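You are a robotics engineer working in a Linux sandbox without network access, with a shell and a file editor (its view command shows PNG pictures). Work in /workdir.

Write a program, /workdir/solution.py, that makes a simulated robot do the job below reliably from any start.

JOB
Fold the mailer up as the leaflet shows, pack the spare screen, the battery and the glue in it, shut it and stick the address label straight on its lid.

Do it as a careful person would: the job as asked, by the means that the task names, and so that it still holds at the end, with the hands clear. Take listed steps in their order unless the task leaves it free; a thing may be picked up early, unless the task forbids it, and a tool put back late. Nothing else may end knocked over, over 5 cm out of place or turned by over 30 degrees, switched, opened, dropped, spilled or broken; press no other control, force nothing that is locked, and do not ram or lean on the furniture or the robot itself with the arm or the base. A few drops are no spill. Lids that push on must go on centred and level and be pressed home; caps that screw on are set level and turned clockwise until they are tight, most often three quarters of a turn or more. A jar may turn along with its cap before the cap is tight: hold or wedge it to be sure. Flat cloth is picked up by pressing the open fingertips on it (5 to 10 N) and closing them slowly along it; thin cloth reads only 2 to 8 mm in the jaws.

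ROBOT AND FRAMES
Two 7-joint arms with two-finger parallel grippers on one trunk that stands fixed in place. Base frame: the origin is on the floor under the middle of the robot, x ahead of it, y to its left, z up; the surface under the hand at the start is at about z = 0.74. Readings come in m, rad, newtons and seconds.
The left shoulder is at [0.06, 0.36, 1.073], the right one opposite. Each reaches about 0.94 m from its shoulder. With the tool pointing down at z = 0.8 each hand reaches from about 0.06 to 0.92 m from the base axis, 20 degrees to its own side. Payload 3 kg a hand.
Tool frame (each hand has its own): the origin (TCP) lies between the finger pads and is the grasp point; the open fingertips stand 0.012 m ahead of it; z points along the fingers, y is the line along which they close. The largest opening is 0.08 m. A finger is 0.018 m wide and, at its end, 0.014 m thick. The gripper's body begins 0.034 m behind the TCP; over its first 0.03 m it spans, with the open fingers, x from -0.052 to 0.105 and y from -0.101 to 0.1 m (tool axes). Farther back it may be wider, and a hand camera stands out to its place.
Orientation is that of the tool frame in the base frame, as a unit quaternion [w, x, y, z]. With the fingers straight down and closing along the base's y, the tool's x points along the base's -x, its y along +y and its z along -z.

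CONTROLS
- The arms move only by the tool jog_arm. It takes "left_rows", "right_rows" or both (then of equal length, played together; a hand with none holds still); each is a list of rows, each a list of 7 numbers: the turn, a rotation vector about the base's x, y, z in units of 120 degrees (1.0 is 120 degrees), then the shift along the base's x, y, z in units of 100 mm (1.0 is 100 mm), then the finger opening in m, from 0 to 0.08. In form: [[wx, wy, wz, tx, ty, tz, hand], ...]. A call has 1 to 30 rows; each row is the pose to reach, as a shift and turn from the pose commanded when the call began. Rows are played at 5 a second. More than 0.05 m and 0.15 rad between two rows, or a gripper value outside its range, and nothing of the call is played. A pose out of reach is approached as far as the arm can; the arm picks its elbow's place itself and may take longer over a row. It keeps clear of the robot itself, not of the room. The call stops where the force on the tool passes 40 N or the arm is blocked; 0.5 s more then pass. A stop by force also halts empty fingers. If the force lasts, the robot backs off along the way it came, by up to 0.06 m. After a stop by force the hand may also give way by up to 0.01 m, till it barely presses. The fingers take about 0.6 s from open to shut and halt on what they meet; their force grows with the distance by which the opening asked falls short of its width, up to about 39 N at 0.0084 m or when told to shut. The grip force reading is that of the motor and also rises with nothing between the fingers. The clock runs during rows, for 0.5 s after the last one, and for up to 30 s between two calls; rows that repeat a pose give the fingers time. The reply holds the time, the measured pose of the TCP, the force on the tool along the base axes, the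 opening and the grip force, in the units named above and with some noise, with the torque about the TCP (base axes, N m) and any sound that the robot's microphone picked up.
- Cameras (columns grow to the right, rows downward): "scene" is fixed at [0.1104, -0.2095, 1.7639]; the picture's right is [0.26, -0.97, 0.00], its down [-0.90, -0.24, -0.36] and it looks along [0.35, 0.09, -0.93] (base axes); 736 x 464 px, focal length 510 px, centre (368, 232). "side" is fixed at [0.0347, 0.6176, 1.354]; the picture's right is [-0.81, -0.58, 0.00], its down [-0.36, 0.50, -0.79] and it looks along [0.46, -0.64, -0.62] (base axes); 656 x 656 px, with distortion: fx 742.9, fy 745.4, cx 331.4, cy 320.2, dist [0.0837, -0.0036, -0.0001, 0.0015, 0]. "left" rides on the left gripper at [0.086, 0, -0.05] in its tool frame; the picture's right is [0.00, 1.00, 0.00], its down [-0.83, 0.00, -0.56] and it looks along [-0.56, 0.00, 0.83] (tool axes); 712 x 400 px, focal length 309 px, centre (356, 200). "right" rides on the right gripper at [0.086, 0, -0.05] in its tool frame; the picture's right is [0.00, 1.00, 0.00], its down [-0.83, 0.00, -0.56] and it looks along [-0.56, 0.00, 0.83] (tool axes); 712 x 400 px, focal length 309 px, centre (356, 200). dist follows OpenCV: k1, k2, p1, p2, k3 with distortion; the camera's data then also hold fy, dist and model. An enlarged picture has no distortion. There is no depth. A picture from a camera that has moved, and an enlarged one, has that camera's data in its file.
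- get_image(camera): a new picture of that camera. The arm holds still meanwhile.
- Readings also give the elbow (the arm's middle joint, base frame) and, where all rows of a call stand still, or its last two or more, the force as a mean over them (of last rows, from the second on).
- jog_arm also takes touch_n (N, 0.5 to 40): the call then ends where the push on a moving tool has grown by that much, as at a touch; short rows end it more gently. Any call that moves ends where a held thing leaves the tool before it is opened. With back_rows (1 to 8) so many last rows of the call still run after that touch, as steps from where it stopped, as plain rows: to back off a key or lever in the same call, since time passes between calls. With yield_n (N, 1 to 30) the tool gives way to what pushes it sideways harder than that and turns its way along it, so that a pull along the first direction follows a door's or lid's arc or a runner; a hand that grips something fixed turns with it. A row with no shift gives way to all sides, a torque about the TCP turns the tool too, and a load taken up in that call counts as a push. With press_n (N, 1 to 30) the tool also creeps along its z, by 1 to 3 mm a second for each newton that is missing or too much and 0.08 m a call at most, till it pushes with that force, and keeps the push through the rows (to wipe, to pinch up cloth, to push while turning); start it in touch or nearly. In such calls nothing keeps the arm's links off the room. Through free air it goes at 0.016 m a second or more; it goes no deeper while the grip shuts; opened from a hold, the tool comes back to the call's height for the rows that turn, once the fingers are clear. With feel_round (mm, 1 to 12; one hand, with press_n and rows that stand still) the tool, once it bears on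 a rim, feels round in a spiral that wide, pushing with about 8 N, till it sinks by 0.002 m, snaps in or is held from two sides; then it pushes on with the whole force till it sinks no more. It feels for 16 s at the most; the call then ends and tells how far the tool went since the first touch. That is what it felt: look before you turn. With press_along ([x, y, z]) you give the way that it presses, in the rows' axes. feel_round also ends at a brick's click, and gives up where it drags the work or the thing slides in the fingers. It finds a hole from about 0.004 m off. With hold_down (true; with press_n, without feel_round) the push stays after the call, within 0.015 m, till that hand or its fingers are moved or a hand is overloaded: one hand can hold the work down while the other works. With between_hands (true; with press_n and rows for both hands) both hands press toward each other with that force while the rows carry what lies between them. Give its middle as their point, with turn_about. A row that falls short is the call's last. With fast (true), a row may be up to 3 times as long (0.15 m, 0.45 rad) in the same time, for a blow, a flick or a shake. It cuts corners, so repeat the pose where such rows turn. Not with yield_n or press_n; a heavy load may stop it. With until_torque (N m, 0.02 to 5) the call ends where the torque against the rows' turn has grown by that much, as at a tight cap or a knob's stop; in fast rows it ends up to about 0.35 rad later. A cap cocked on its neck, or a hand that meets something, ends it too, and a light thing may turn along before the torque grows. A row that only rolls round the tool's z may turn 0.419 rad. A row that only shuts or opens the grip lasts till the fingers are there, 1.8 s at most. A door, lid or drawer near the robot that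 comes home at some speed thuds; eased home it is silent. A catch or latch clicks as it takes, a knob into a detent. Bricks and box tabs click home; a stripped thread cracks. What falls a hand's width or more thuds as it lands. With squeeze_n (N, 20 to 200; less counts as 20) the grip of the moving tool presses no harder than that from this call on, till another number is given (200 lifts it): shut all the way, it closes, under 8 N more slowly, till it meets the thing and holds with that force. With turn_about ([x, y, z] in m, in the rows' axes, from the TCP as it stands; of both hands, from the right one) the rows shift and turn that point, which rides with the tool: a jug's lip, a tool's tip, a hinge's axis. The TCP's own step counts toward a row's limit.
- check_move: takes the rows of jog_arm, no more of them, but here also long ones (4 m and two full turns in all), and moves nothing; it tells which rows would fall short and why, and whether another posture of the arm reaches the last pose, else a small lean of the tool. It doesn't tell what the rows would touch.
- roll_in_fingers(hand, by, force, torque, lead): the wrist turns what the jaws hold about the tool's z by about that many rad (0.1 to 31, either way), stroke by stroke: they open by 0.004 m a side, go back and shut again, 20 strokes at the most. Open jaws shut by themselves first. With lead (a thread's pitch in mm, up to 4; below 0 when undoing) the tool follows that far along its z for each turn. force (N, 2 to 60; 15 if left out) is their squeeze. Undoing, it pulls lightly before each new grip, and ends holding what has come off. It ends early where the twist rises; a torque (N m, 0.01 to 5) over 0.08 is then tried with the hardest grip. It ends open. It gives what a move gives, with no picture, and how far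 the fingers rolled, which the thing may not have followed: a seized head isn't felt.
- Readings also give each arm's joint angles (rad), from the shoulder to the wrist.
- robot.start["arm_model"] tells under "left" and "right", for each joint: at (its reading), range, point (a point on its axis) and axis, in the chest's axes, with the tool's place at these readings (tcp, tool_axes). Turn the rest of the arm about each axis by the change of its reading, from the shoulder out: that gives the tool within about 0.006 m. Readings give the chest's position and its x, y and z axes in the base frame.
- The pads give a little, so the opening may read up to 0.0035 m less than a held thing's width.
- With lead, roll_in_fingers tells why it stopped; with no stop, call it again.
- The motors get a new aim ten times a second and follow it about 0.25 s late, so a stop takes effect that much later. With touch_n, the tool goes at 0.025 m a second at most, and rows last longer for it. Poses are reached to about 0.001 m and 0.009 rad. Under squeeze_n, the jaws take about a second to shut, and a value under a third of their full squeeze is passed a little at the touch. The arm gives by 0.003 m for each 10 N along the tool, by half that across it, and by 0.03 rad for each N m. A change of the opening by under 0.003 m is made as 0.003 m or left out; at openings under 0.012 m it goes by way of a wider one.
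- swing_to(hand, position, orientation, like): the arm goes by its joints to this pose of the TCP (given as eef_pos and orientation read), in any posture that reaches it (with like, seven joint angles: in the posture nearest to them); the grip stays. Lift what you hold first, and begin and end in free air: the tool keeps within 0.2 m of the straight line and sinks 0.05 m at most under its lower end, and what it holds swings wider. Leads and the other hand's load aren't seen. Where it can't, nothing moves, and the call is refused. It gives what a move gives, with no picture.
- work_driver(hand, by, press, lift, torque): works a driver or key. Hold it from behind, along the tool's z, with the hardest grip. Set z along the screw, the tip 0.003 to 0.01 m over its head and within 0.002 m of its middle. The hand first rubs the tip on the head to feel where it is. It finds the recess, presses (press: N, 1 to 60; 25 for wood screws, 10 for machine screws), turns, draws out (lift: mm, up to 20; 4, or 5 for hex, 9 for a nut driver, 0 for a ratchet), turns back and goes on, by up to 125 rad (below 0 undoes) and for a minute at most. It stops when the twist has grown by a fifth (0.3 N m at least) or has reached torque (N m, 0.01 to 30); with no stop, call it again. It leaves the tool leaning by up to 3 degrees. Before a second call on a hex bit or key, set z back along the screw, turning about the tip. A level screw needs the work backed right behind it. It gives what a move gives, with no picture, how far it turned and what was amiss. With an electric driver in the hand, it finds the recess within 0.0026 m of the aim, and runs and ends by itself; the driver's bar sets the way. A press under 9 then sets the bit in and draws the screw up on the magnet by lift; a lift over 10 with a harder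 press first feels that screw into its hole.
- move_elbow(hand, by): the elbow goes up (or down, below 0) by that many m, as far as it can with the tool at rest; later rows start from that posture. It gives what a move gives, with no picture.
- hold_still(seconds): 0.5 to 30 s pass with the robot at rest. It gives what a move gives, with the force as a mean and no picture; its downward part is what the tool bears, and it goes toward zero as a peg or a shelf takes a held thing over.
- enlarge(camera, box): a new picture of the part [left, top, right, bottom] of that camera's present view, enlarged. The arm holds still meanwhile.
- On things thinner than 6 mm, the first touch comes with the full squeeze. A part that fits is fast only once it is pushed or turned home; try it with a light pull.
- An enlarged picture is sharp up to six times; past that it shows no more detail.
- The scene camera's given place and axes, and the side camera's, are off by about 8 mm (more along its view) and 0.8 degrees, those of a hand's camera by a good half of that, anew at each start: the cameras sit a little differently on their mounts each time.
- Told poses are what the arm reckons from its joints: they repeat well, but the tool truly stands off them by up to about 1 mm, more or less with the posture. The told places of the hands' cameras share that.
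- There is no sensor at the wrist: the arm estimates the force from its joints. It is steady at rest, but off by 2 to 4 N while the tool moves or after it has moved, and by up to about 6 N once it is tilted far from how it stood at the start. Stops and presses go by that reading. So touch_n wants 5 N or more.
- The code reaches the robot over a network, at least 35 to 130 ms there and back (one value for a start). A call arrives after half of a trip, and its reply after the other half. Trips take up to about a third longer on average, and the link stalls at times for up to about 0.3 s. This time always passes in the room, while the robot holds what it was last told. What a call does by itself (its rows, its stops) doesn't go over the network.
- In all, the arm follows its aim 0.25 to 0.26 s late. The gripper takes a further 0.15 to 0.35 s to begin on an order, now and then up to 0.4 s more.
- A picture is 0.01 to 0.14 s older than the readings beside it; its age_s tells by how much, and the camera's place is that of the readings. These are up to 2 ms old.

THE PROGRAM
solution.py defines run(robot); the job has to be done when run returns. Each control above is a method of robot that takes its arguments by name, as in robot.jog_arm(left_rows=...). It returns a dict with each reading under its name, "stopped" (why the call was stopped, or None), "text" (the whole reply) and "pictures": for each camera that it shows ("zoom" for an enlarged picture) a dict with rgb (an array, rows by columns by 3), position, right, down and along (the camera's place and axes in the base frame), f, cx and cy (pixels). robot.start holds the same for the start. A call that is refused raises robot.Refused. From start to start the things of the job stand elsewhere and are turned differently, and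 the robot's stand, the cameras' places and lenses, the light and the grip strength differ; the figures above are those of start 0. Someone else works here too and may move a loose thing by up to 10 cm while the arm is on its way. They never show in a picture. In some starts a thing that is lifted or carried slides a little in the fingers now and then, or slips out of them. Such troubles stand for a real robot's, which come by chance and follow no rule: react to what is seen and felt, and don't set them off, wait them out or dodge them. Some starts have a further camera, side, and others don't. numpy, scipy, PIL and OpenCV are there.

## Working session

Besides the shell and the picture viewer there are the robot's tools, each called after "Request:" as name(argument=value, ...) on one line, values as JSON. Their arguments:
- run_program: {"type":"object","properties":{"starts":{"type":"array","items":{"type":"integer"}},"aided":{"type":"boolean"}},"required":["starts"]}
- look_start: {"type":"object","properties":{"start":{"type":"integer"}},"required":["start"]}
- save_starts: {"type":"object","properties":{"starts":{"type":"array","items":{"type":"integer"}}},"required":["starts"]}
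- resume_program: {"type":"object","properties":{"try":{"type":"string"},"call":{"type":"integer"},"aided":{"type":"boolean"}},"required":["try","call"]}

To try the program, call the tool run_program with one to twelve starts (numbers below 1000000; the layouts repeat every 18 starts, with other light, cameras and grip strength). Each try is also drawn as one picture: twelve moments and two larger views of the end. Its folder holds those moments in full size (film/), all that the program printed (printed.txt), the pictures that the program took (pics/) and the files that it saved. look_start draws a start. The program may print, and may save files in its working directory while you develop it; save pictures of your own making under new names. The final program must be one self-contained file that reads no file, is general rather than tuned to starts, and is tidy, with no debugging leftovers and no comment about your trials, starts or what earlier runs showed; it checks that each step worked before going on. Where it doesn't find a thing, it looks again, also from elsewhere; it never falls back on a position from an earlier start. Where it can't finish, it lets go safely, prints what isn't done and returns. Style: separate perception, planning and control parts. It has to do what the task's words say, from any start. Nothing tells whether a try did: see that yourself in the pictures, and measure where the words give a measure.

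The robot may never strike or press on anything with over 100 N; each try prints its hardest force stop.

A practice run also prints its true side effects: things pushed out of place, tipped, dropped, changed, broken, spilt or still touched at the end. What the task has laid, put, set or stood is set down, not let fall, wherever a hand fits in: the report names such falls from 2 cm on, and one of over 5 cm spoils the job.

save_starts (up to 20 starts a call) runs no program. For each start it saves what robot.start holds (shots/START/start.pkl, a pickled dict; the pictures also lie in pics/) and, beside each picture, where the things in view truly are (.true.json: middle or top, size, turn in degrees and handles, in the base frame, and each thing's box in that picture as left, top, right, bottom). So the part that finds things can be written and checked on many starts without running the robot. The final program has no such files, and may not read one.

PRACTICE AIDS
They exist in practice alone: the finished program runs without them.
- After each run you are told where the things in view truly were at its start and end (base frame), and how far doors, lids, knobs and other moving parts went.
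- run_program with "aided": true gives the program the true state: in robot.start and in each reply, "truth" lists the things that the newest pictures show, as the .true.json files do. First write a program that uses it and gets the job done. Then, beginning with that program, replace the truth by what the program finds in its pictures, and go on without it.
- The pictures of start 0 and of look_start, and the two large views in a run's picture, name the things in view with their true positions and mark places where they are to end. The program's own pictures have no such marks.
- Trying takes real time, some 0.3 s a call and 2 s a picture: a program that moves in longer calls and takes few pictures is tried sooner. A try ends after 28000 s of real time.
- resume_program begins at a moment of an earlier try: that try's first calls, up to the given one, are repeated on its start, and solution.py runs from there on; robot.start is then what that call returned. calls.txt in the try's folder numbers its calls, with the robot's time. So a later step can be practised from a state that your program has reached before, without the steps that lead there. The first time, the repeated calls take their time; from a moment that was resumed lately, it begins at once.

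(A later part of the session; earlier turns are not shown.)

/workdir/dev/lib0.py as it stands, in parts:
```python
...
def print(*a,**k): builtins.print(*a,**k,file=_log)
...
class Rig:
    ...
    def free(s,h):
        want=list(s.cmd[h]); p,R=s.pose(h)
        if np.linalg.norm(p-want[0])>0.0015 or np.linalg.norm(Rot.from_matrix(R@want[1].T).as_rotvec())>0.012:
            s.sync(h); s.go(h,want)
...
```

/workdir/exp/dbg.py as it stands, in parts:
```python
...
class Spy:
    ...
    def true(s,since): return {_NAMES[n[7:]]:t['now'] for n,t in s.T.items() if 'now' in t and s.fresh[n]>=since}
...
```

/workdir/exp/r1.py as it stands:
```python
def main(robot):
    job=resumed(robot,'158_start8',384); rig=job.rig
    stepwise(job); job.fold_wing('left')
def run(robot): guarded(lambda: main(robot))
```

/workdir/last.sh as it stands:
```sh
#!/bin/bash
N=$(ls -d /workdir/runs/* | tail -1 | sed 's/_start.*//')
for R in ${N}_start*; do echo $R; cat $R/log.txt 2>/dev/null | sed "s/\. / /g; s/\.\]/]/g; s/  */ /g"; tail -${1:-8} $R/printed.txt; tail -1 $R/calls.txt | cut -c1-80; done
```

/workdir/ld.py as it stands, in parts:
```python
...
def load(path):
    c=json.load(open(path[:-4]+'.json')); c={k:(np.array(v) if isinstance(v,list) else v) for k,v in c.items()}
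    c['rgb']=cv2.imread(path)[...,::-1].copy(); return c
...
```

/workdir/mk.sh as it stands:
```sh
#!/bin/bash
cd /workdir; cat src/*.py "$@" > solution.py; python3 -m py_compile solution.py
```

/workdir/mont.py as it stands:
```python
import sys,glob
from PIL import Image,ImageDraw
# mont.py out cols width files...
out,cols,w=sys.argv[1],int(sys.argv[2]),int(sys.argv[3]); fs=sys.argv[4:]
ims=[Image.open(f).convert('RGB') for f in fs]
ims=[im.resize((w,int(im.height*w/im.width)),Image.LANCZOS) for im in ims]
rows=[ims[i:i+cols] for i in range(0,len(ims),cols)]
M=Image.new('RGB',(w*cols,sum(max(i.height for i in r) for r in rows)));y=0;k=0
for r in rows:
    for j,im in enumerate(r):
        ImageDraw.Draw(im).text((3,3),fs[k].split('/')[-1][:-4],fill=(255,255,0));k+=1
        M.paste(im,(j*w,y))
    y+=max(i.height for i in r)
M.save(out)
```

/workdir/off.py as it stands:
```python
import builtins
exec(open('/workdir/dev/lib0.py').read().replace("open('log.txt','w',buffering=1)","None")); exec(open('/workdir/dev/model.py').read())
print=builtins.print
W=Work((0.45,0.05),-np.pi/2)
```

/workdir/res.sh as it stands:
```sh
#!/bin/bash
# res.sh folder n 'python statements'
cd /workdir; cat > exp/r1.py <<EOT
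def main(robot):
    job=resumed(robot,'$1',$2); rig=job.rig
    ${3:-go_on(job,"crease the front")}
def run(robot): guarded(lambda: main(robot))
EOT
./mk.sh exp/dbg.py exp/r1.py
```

```bash
cd /workdir; grep -n "get_image" runs/158_start0/calls.txt | awk '{print $1}' | cut -d: -f2 | tr '\n' ' ' | tail -c 500; echo; ls runs/158_start0/pics/*.png | wc -l; ls runs/158_start0/pics/*.png | tail -75 | xargs -n1 basename | tr '\n' ' '; sed -n 1,170p src/d1_layout.py
```

```text
4 66 67 90 91 93 94 124 125 127 128 140 141 143 144 156 157 159 160 176 177 179 180 195 196 198 199 210 211 213 214 230 231 233 234 246 247 249 250 266 267 269 270 282 283 285 286 296 297 299 300 312 313 315 316 332 333 335 336 393 394 396 397 413 414 416 417 430 431 433 434 448 449 451 452 457 459 465 467 473 475 483 484 486 487 492 494 500 502 508 510 516 518 526 527 529 530 535 537 552 553 555 556 561 563 578 579 581 582 587 589 604 605 607 608 629 630 632 633 636 637 639 651 670 671 673 674 
145
361_right.png 363_left.png 364_right.png 381_left.png 382_right.png 384_left.png 385_right.png 444_left.png 445_right.png 447_left.png 448_right.png 465_left.png 466_right.png 469_left.png 470_right.png 484_left.png 485_right.png 487_left.png 488_right.png 503_left.png 504_right.png 506_left.png 507_right.png 512_left.png 514_left.png 520_left.png 522_left.png 528_left.png 531_left.png 539_left.png 540_right.png 542_left.png 543_right.png 548_left.png 550_left.png 556_left.png 558_left.png 564_left.png 566_left.png 573_left.png 575_left.png 583_left.png 584_right.png 586_left.png 587_right.png 592_left.png 594_left.png 610_left.png 611_right.png 613_left.png 614_right.png 619_left.png 621_left.png 636_left.png 637_right.png 639_left.png 640_right.png 645_left.png 647_left.png 663_left.png 664_right.png 666_left.png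 667_right.png 689_left.png 690_right.png 692_left.png 693_right.png 696_left.png 697_right.png 699_right.png 712_left.png 731_left.png 732_right.png 734_left.png 735_right.png 

# ======================================================================================================
# Planning: where to work
# ======================================================================================================

SHOULDERS = {'left': vec(60, 360, 333), 'right': vec(60, -360, 333)}
OUTWARD = {'left': EY, 'right': -EY}
HAND_OUTLINE = np.array([(0, 103, 0), (0, -103, 0), (20, 60, 0), (20, -60, 0), (-20, 60, 0), (-20, -60, 0),
                         (105, 22, 0), (105, -22, 0), (-55, 22, 0), (-55, -22, 0)])


def area(*rectangles):
    return {str(bounds): Part(rectangle(*bounds), 0) for bounds in rectangles}


# The front and back walls are raised with the blank lying crosswise, so that each hand has one end of it on its
# own side; the rest is done with the front wall toward the robot. These areas hold the blank and the hands.
CROSSWISE_AREA = area((-230, 230, -55, 55), (-135, 135, -240, 270), (-60, 110, 270, 370))
SQUARE_AREA = area((-375, 375, -45, 30), (-290, 290, -110, 110), (-220, 220, 0, 190), (-130, 130, 0, 280))


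def wrist(hand, pose):
    """The wrist as seen from the shoulder."""
    return pose.tip - 219 * pose.axes[:, 2] - SHOULDERS[hand]


def reach_margin(hand, pose):
    """How far the wrist is from being too near the shoulder or too far from it."""
    span = norm(wrist(hand, pose))
    return min(span - 315, 775 - span)


def kept_from_shoulder(hand, pose, span):
    """The pose, moved outward on the level if that is needed to keep the wrist so far from the shoulder."""
    x, y, z = wrist(hand, pose)
    lack = np.sqrt(max(0, span ** 2 - z ** 2)) - np.hypot(x, y)
    return pose.moved(max(0, lack) * unit((x, y, 0)))


def hand_room(table, pose):
    return table.room(pose.tip + HAND_OUTLINE @ pose.axes.T)


def work_places(table):
    """The two places of the mailer, as the areas that the work takes up there."""
    def best(parts, yaw, footing, wish):
        turned = Thing(parts, dict(x=0, y=0, yaw=yaw))
        outline, footing = turned.outline(), turned.frame.point([footing])

        def cost(place):
            place = vec(*place, 0)
            room = table.room(outline + place)
            return (8 * max(0, 20 - room) + 30 * max(0, 3 - room) + 20 * max(0, -table.support(footing + place))
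                    + norm(place - wish))

        x, y = min(itertools.product(range(390, 680, 10), range(-120, 220, 10)), key=cost)
        return turned.but(dict(x=x, y=y))

    return best(CROSSWISE_AREA, 0, (-218, 0, 0), vec(470, -30, 0)), best(SQUARE_AREA, -90, (0, -75, 0), vec(470, 20, 0))


def offset_from(mailer, place):
    """How far the mailer is from a place; a degree counts as 3 mm."""
    return max(norm(mailer.frame.origin - place.frame.origin), 3 * abs(wrap(mailer['yaw'] - place['yaw'])))


def plan_route(mailer, place, table):
    """Frames that lead to a place: a shift to where there is room to turn, the turn and another shift."""
    start, goal = mailer.frame, place.frame
    outline = start.local(mailer.outline())[::2]
    change = wrap(goal.yaw - start.yaw)

    def route(via, change):
        stops = [vec(*start.origin[:2], start.yaw), vec(*via, start.yaw), vec(*via, start.yaw + change),
                 vec(*goal.origin[:2], start.yaw + change)]
        return [start] + [Frame(*values) for a, b in zip(stops, stops[1:])
                          for values in np.linspace(a, b, int(norm((b - a) * (1, 1, 3)) / 15) + 2)[1:]]

    def cost(frames):
        crowding = sum(max(0, 20 - table.room(frame.point(outline))) for frame in frames)
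        overhang = sum(max(0, 60 - table.support(frame.point([(0, 30, 0)]))) for frame in frames)
        return crowding + overhang + 3 * len(frames)

    vias = [start.origin[:2]] + [goal.origin[:2] + (x, y) for x in range(-120, 91, 30) for y in range(-90, 151, 30)]
    return min((route(via, change) for via in vias), key=cost)


# The flat blank is carried between two closed hands, each with its fingertips in an inside corner of the outline.
CORNER_PAIRS = [((130 * s, 50.5), (-130 * s, -50.5)) for s in (1, -1)] + [((73 * s, 208.5), (-130 * s, -50.5)) for s in (1, -1)]
SHOVES = [((130, 50.5), -EX), ((-130, 50.5), EX), ((0, -113), EY), ((0, 267.5), -EY)]
CAMERA_SIDES = (EX, EY, -EX, -EY)


def corner_pose(frame, corner, camera, z=1.7, gap=0.7):
    half = vec(9, 13.3) if camera[0] else vec(13.3, 9)
    return frame.pose((*(corner + np.sign(corner) * (half + gap)), z), EZ, camera, 0)


def corner_margins(hand, corner, camera, route, table):
    """How amply a hand can keep its fingertips in a corner, at each frame of a route."""
    poses = [corner_pose(frame, corner, camera) for frame in route]
    return np.array([min(reach_margin(hand, pose), hand_room(table, pose) - 10, table.support([pose.tip]) - 15,
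                         (pose.axes[:, 0] @ OUTWARD[hand] - cos(100)) * 200) for pose in poses])


def plan_corner_grip(route, table):
    """The corner and the camera's side for each hand that last for the longest part of the route, and that part."""
    options = []
    for pair in CORNER_PAIRS + [pair[::-1] for pair in CORNER_PAIRS]:
        apart = np.array([(frame.axes[1, :2] @ unit(np.subtract(*pair)) - cos(52)) * 200 for frame in route])
        if apart[0] < -10:
            continue
        choices = [[(corner, camera, corner_margins(hand, corner, camera, route, table)) for camera in CAMERA_SIDES]
                   for hand, corner in zip(HANDS, pair)]
        for left, right in itertools.product(*choices):
            margins = np.minimum.accumulate(np.min([apart, left[2], right[2]], axis=0))
            options.append((margins, {'left': left[:2], 'right': right[:2]}))
    for slack in (0, 10):
        margins, grip = max(options, key=lambda option: ((option[0] > -slack).sum(), np.minimum(option[0], 40).mean()))
        count = (margins > -slack).sum()
        if count >= min(5, len(route)):
            return grip, route[:count]
    return None


def plan_shove(mailer, place, table):
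    """Where two hands find no room, one pushes the blank straight on toward its middle, to where they do."""
    start, options = mailer.frame, []
    outline = start.local(mailer.outline())
    for (corner, way), length, hand, camera in itertools.product(SHOVES, (40, 60, 90), HANDS, CAMERA_SIDES):
        route = [Frame(*start.point(way * ahead)[:2], start.yaw) for ahead in range(0, length + 1, 10)]
        margin = min(corner_margins(hand, corner, camera, route, table).min(), table.support([route[-1].origin]) - 50,
                     (table.room(route[-1].point(outline)) - 5) / 3, start.point((*corner, 0)) @ OUTWARD[hand] + 50)
        if margin > -10:
            options.append((norm(route[-1].origin - place.frame.origin) - 3 * min(margin, 20), {hand: (corner, camera)}, route))
    for _, grip, route in sorted(options, key=lambda option: option[0]):
        if plan_corner_grip(plan_route(mailer.at(route[-1]), place, table), table):
            return grip, route
    raise Trouble('there is no way to get hold of the blank')


def footprint(item, fingers_too=False):
    """Points all over the ground under an item, and with that the ground that the fingers need to take it."""
    length, width = item.parts['body'].corners.max(axis=0) + (0, 28 * fingers_too)
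    return item.frame.point(list(itertools.product(np.linspace(-length, length, 9), np.linspace(-width, width, 7), [0])))


def plan_parking(item, others, busy, table):
    """A place for an item that is clear of the busy areas and from which it can be taken again."""
    chart, neighbours = table.distance_from(busy), table.distance_from(others)

    def cost(place):
        ground, pose = footprint(place), place.frame.pose((0, 0, 80), EZ, EX * np.sign(place['yaw'] - 45), 0)
        margins = (table.read(chart, ground) - 20, table.support(ground) - 12, hand_room(table, pose) - 30,
                   reach_margin('left', pose) - 20, table.read(neighbours, footprint(place, True)) - 10,
                   table.read(neighbours, ground) - 35)
        return (-20 * np.minimum(margins, 0).sum() - np.minimum(margins, 30).sum()
                + norm(place.frame.origin - item.frame.origin) / 20)

    return min((item.but(dict(x=x, y=y, yaw=yaw)) for x in range(300, 821, 20) for y in range(200, 661, 20)
                for yaw in (0, 90)), key=cost)
```

View /workdir/runs/158_start0/film.png

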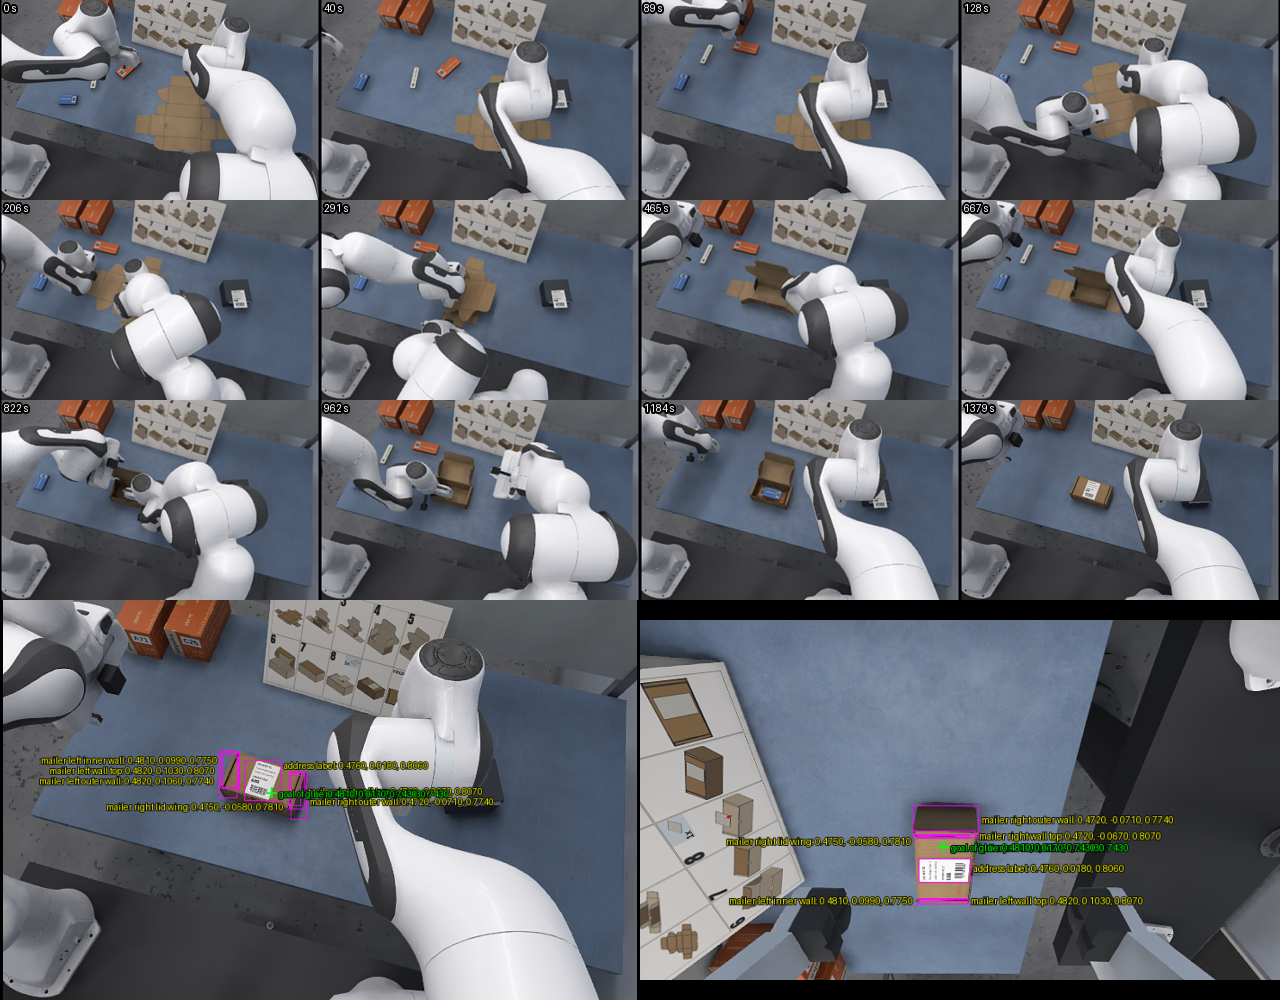

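```bash
cd /workdir; python3 mont.py /tmp/m.png 2 640 runs/158_start0/pics/{512,514,566,594}_left.png; python3 - <<'E'
import json,pickle,numpy as np,sys
for n in (514,522,566,594):
    j=json.load(open(f'/workdir/runs/158_start0/pics/{n}_left.json')); print(n,np.round(j['position'],3),np.round(j['right'],2),np.round(j['along'],2))
import glob
t=json.load(open(glob.glob('/workdir/shots/0/pics/*scene.true.json')[0]))
for x in (t if isinstance(t,list) else t.get('things',t)):
    if 'carton' in str(x): print(x)
d=np.load('/workdir/runs/158_start0/table.npz'); f=d['free'].astype(float)
import cv2
im=np.clip(f*2+60,0,255).astype(np.uint8); im[f<0]=0; cv2.imwrite('/tmp/free.png',cv2.resize(im[::-1,::-1],None,fx=2,fy=2))
E
```

```text
514 [0.702 0.38  0.882] [ 1.   -0.01  0.  ] [-0.   -0.56 -0.83]
522 [0.702 0.379 0.881] [ 1. -0. -0.] [-0.   -0.56 -0.83]
566 [0.702 0.38  0.881] [ 1. -0. -0.] [-0.   -0.56 -0.83]
594 [0.702 0.379 0.882] [ 1.  0. -0.] [ 0.   -0.56 -0.83]
```

View /tmp/m.png

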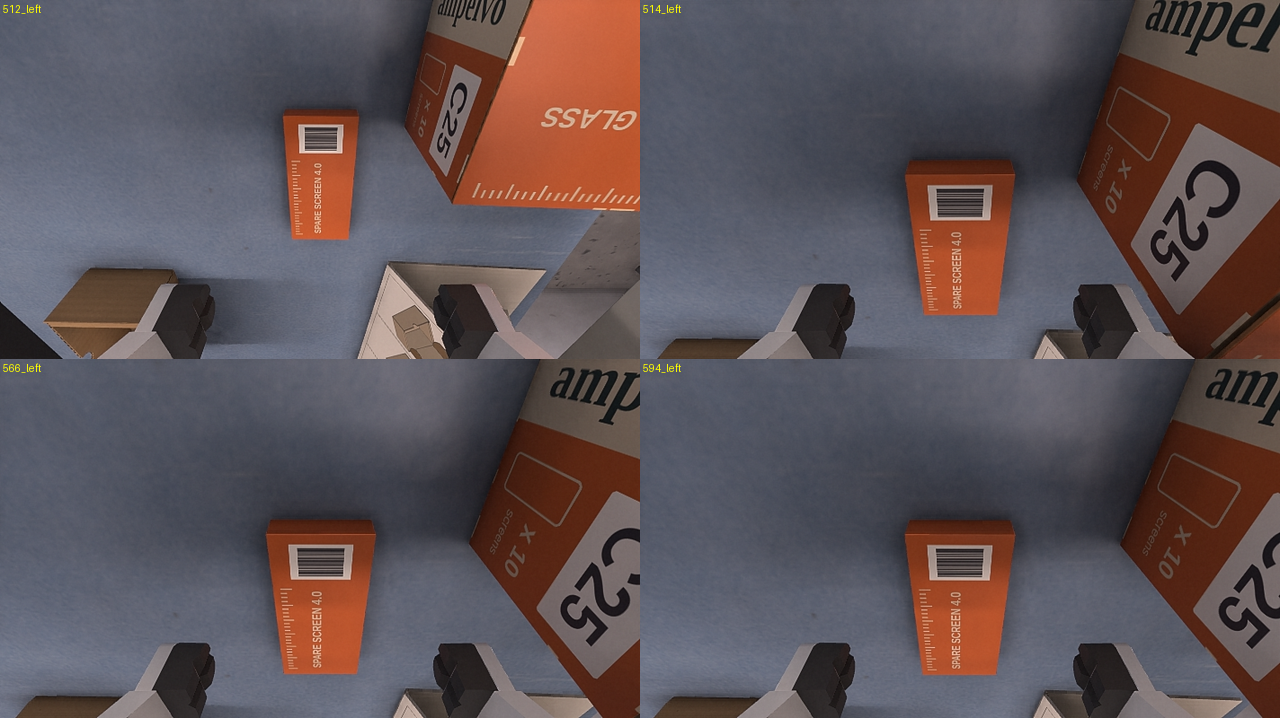

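View /tmp/free.png

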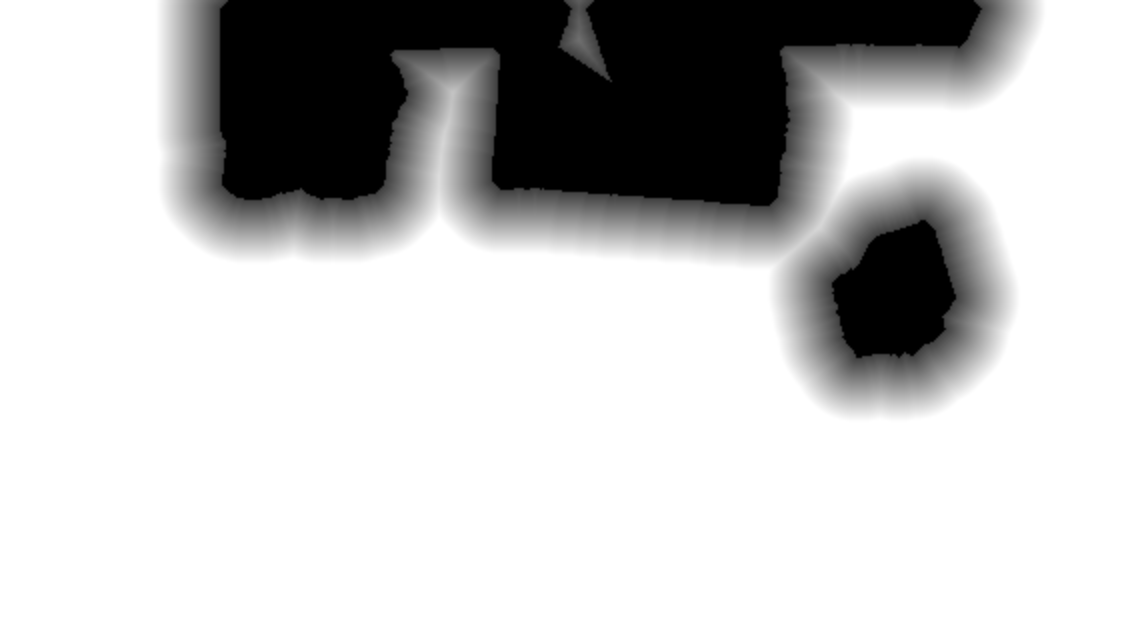

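```bash
cd /workdir; cat exp/plans.py; cat exp/off.py; cat exp/sub.py; ls lay | head
```

```text
exec(open('/workdir/exp/off.py').read())
ims=[]
for k in [int(a) for a in sys.argv[1:]] or layouts():
    L=layout(k); t=L.table; c,sq=work_places(t); busy=[c,sq]
    for start, place in ((L.mailer,c),(L.mailer.but(c),sq)):
        shape = start if place is c else Thing(area((-230, 230, -70, 110)), start)
        busy += map(shape.at, plan_route(shape, place, t))
    I=dict(L.items); chart=t.distance_from(busy)
    for _ in range(5):
        w=[n for n,i in I.items() if t.read(chart,i.outline())<12]
        if not w: break
        n=max(w,key=lambda n:I[n]['y']); I[n]=plan_parking(I[n],[v for j,v in I.items() if j!=n],busy,t)
    m=L.mailer; out=[]
    for _ in range(7):
        if offset_from(m,c)<12: break
        r=plan_route(m,c,t)
        try: g,rr=plan_corner_grip(r,t) or plan_shove(m,c,t); n=len(rr); r=rr if len(g)==1 else r
        except Trouble: out.append('NONE'); break
        P={h:[corner_pose(f,*g[h]) for f in r[:n]] for h in g}
        out.append(f"{'SHOVE' if len(g)==1 else ''}{n}/{len(r)} room{min(hand_room(t,p) for h in g for p in P[h]):.0f} reach{min(reach_margin(h,p) for h in g for p in P[h]):.0f} sup{min(t.support([p.tip]) for h in g for p in P[h]):.0f}"); m=m.at(r[n-1])
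    print(k,(c['x'],c['y']),'room',round(t.room(c.outline())),'sup',round(t.support([c.frame.point((-195,0,0))])),(sq['x'],sq['y']),w,out)
    ims.append(draw(t,[(chart<0,(255,0,0)),(L.mailer,(255,200,100)),*[(i,(0,255,0)) for i in I.values()]],k)[::3,::3] if 0 else cv2.resize(draw(t,[(chart<0,(255,0,0)),(L.mailer,(255,200,100)),*[(i,(0,255,0)) for i in I.values()]],k),None,fx=.66,fy=.66,interpolation=cv2.INTER_AREA))
sheet(ims,4)
exec(open('/workdir/lds.py').read())
import json
from PIL import Image
def pic(path):
    d=json.load(open(path[:-3]+'json')); d['rgb']=np.array(Image.open(path).convert('RGB')); return d
def load_table(f):
    t=Table.__new__(Table); t.top=TopView([]); d=np.load(f); t.free,t.inward=d['free'].astype(float),d['inward'].astype(float); return t
def from_pics(folder,k):
    cams={h:Camera() for h in HANDS}; views=[]
    for f in sorted(glob.glob(folder+'/pics/*.png'))[:12]:
        n,h=os.path.basename(f)[:-4].split('_')
        if h in HANDS and 0<int(n)<=7:
            p=pic(f); A=np.c_[p['right'],p['down'],p['along']]@np.linalg.inv(np.c_[(0,1,0),(-.83,0,-.56),(-.56,0,.83)])
            tip=(np.array(p['position'])-TABLE_TOP)*1000-A@vec(86,0,-62); views.append(View(p,cams[h],Pose(tip,A,80)))
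    m=find_blank(views); m,_=refine(m,views,dict(x=20,y=20,yaw=5)); items={n:find_item(n,views) for n in ITEM_SIZES}; label=find_label(views)
    t=Table(views,[m,*items.values()],Thing(FEEDER,label))
    os.makedirs(f'/workdir/lay/{k}',exist_ok=True); np.savez_compressed(f'/workdir/lay/{k}/table.npz',free=t.free.astype('f2'),inward=t.inward.astype('f2'))
    pickle.dump(dict(mailer=m,items=items,label=label),open(f'/workdir/lay/{k}/state.pkl','wb'))
def layout(k):
    s=pickle.load(open(f'/workdir/lay/{k}/state.pkl','rb')); s['table']=load_table(f'/workdir/lay/{k}/table.npz'); return types.SimpleNamespace(**s)
def layouts(): return sorted(int(k) for k in os.listdir('/workdir/lay'))
def draw(t,things,tag=''):
    im=np.full(t.free.shape+(3,),(90,120,170),np.uint8); im[t.inward<0]=40; im[t.free<0]=(230,230,230)
    for th,c in things:
        if isinstance(th,np.ndarray): im[th]=(im[th]*0.6+np.array(c)*0.4); continue
        for p in t.top.cells(th.outline()).round().astype(int):
            if 0<=p[0]<im.shape[0] and 0<=p[1]<im.shape[1]: im[p[0],p[1]]=c
    im=np.ascontiguousarray(im[20:290,60:540][::-1,::-1]); cv2.putText(im,str(tag),(5,20),0,0.7,(255,255,0),2); return im
def sheet(ims,cols=3,f='/tmp/m.png'):
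    ims=ims+[ims[0]*0]*(-len(ims)%cols); Image.fromarray(np.vstack([np.hstack(ims[i:i+cols]) for i in range(0,len(ims),cols)])).save(f)
def pic_files(folder):
    calls=[int(l.split()[0]) for l in open(folder+'/calls.txt') if 'get_image' in l]
    fs=[f for f in sorted(glob.glob(folder+'/pics/*.png'),key=lambda f:int(os.path.basename(f).split('_')[0])) if not os.path.basename(f).startswith('000')]
    return dict(zip(calls[::-1],fs[::-1]))
def view_of(f,cams):
    h=os.path.basename(f)[:-4].split('_')[1]
    p=pic(f); A=np.c_[p['right'],p['down'],p['along']]@np.linalg.inv(np.c_[(0,1,0),(-.83,0,-.56),(-.56,0,.83)])
    tip=(np.array(p['position'])-TABLE_TOP)*1000-A@vec(86,0,-62); return View(p,cams[h],Pose(tip,A,80))
def views_at(folder,lo,hi,cams):
    return [view_of(f,cams) for n,f in sorted(pic_files(folder).items()) if lo<=n<=hi]
def overlay(v,m,c=(255,0,0)):
    im=v.rgb.copy()
    for p in v.project(m.outline()).round().astype(int):
        if v.within(p): im[p[1],p[0]]=c
    return im
def case(folder,n):
    st=pickle.load(open(f'{folder}/state{n}.pkl','rb')); before,choices,T,t=pickle.load(open(f'{folder}/truth{n}.pkl','rb'))
    return st,before,choices,T,t
def sub(f,a,b):
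    s=open(f).read(); assert s.count(a)==1,(f,a[:60],s.count(a)); open(f,'w').write(s.replace(a,b))
def between(f,a,b,new):
    s=open(f).read(); assert s.count(a)==1,(f,a,s.count(a)); i=s.index(a); j=s.index(b,i) if b else len(s); open(f,'w').write(s[:i]+new+s[j:])
J='/workdir/src/f_job.py'; P='/workdir/src/c_perception.py'; L='/workdir/src/d1_layout.py'; Q='/workdir/src/d2_poses.py'; R='/workdir/src/e_rig.py'; M='/workdir/src/b_model.py'; G='/workdir/src/a_geometry.py'; D='/workdir/exp/dbg.py'
0
1
12
13
2
3
4
5
6
7
```

```bash
cd /workdir; grep -n -B3 -A5 "#171" runs/158_start2/log.txt | cut -c1-250; grep -A9 "lock_sides" runs/158_start2/log.txt | cut -c1-200 | head -30; ./res.sh 158_start2 170 "p=EndWalls(job.mailer); s=job.mailer['back']-2; o=p.frame.shift(p.back_fold(s),0,15,0); log(o.tip,{k:v.frame.origin for k,v in job.items.items()}); stepwise(job); qtraced(job,'left'); rig.move(left=[o.moved(100*EZ),o.moved(60*EZ),o.moved(30*EZ),o.moved(10*EZ),o],right=[p.hold(150),p.hold(8)]); rig.picture('scene'); rig.picture('left')"
```

```text
21-#154 crease_tuck
22-#170 look 641,-27,1 s0.96 err 2,2,1 F=15(16) T=14(11) |F22
23-#170 fold_back
24:  #171 STOP stopped in row 16 (left hand): the force on the tool passed its limit at 40 N (the readings are from after the stop); the commande
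25:#171 withdraw
26-#183 look 640,-27,1 s0.96 err 1,2,1  |F15
27-#183 fold_back
28-#187 press_wall_down left back
29-#203 look 640,-29,-0 s0.94 err 1,2,-0 B=90(90) LID=7(7) Lbe=-16(-14) Rbe=-16(-14) |F23
30-#203 fold_front
#360 lock_sides
#360 raise_sides
#363 press_lining_home right
  #370 STOP stopped in row 1 (right hand): the held thing left the tool; the commanded pose is now the measured one
  #380 heard: click
rim 80/100
#391 press_lining_home left
  #398 STOP stopped in row 1 (left hand): the held thing left the tool; the commanded pose is now the measured one
  #402 heard: click
rim 83/96
```

Request:
resume_program(try="158_start2", call=170, aided=true)

```text
start 2: the program ran to its end; ended at 281 s after 8 calls; force stops 0; side effects: none; picture: runs/160_start2/film.png
truly, at the start (base frame, m): mailer middle [0.545, -0.087, 0.741], turned -106.0 degrees; spare screen middle [0.489, 0.268, 0.748], turned -91.0 degrees; mailer inside top [0.549, -0.088, 0.743], turned -106.0 degrees; battery middle [0.759, 0.155, 0.748], turned 168.0 degrees; glue middle [0.662, 0.393, 0.749], turned 37.0 degrees; address label middle [0.553, -0.402, 0.815], turned -57.0 degrees; mailer right wall top middle [0.502, -0.238, 0.741], turned to -0.0 degrees (shut 90.0, open 0.0); mailer right outer wall middle [0.512, -0.203, 0.741], turned to -0.0 degrees (shut 90.0, open 0.0); mailer right inner wall middle [0.493, -0.271, 0.741], turned to -0.0 degrees (shut 90.0, open 0.0); mailer right back ear middle [0.593, -0.211, 0.741], turned to 0.0 degrees (shut 90.0, open 0.0); label feeder middle [0.587, -0.379, 0.777], turned -57.0 degrees; mailer right front ear middle [0.439, -0.167, 0.741], turned to -0.0 degrees (shut 90.0, open 0.0); mailer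 right lid wing middle [0.672, -0.228, 0.741], turned to 0.0 degrees (shut 90.0, open 0.0); mailer back wall middle [0.624, -0.109, 0.741], turned to -0.0 degrees (shut 90.0, open 0.0); mailer front wall middle [0.467, -0.065, 0.741], turned to 0.0 degrees (shut 90.0, open 0.0); mailer lid middle [0.7, -0.131, 0.741], turned to -0.0 degrees (shut 90.0, open 0.0)
truly, at the end (base frame, m): mailer middle [0.639, -0.029, 0.742], turned 0.0 degrees; spare screen middle [0.545, 0.52, 0.748], turned 0.0 degrees; mailer inside top [0.639, -0.025, 0.743], turned 0.0 degrees; battery middle [0.764, 0.539, 0.748], turned 180.0 degrees; glue middle [0.662, 0.393, 0.749], turned 37.0 degrees; address label middle [0.553, -0.402, 0.815], turned -57.0 degrees; mailer left inner wall middle [0.447, -0.03, 0.742], turned to -0.0 degrees (shut 90.0, open 0.0); mailer left wall top middle [0.482, -0.03, 0.742], turned to 0.0 degrees (shut 90.0, open 0.0); mailer tuck flap middle [0.638, 0.208, 0.748], turned to 11.2 degrees (shut 90.0, open 0.0); mailer left outer wall middle [0.518, -0.03, 0.742], turned to 0.0 degrees (shut 90.0, open 0.0); mailer left front ear middle [0.533, -0.108, 0.75], turned to 0.0 degrees (shut 90.0, open 0.0); mailer left back ear middle [0.532, 0.05, 0.742], turned to 0.1 degrees (shut 90.0, open 0.0); mailer lid middle [0.638, 0.132, 0.742], turned to 0.2 degrees (shut 90.0, open 0.0); mailer right lid wing middle [0.739, 0.132, 0.742], turned to 0.0 degrees (shut 90.0, open 0.0); mailer left lid wing middle [0.537, 0.131, 0.742], turned to 0.1 degrees (shut 90.0, open 0.0); mailer front wall middle [0.639, -0.109, 0.75], turned to 15.9 degrees (shut 90.0, open 0.0)
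truly, parts that move: mailer right wall top turns from 90 (shut) to 0 (open) degrees: -0 at the start, -0 to 0.2 on the way, 0.2 at the end; mailer right outer wall turns from 90 (shut) to 0 (open) degrees: -0 at the start, -0 to -0 on the way, -0 at the end; mailer right inner wall turns from 90 (shut) to 0 (open) degrees: -0 at the start, -0 to -0 on the way, -0 at the end; mailer right back ear turns from 90 (shut) to 0 (open) degrees: 0 at the start, 0 to 0.1 on the way, 0.1 at the end; mailer right front ear turns from 90 (shut) to 0 (open) degrees: -0 at the start, -0 to 0.1 on the way, 0 at the end; mailer right lid wing turns from 90 (shut) to 0 (open) degrees: 0 at the start, 0 to 0 on the way, 0 at the end; mailer back wall turns from 90 (shut) to 0 (open) degrees: -0 at the start, -0 to -0 on the way, -0 at the end; mailer front wall turns from 90 (shut) to 0 (open) degrees: 0 at the start, 0 to 42.2 on the way, 15.9 at the end
```

```bash
cd /workdir; ./last.sh | cut -c1-200
```

```text
/workdir/runs/160_start2
[638 258 5] {'spare screen': array([541., 520., 0]), 'battery': array([759., 540., 0]), 'glue': array([666., 399., 0])}
#172 l[ -0 285 105] r[-186 0 152] F~-20 B~-34 box[-2 -2 2]y-1t0 T=11 
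#173 l[ -0 285 65] r[-186 0 10] F~-20 B~-34 box[-2 -2 2]y-1t0 T=11 F=16 
#174 l[ -0 285 35] r[-186 0 10] F~-20 B~-34 box[-2 -2 2]y-1t0 T=11 F=16 
#175 l[ -0 285 15] r[-186 0 10] F~-20 B~-34 box[-2 -2 2]y-1t0 T=11 F=16 
#176 l[ -0 285 5] r[-186 0 10] F~-20 B~-34 box[-2 -2 2]y-1t0 T=11 F=16 
#176 l[ -0 285 5]q[ 14 67 -1 200 80 56 -214]
178 280.9 s get_image
```

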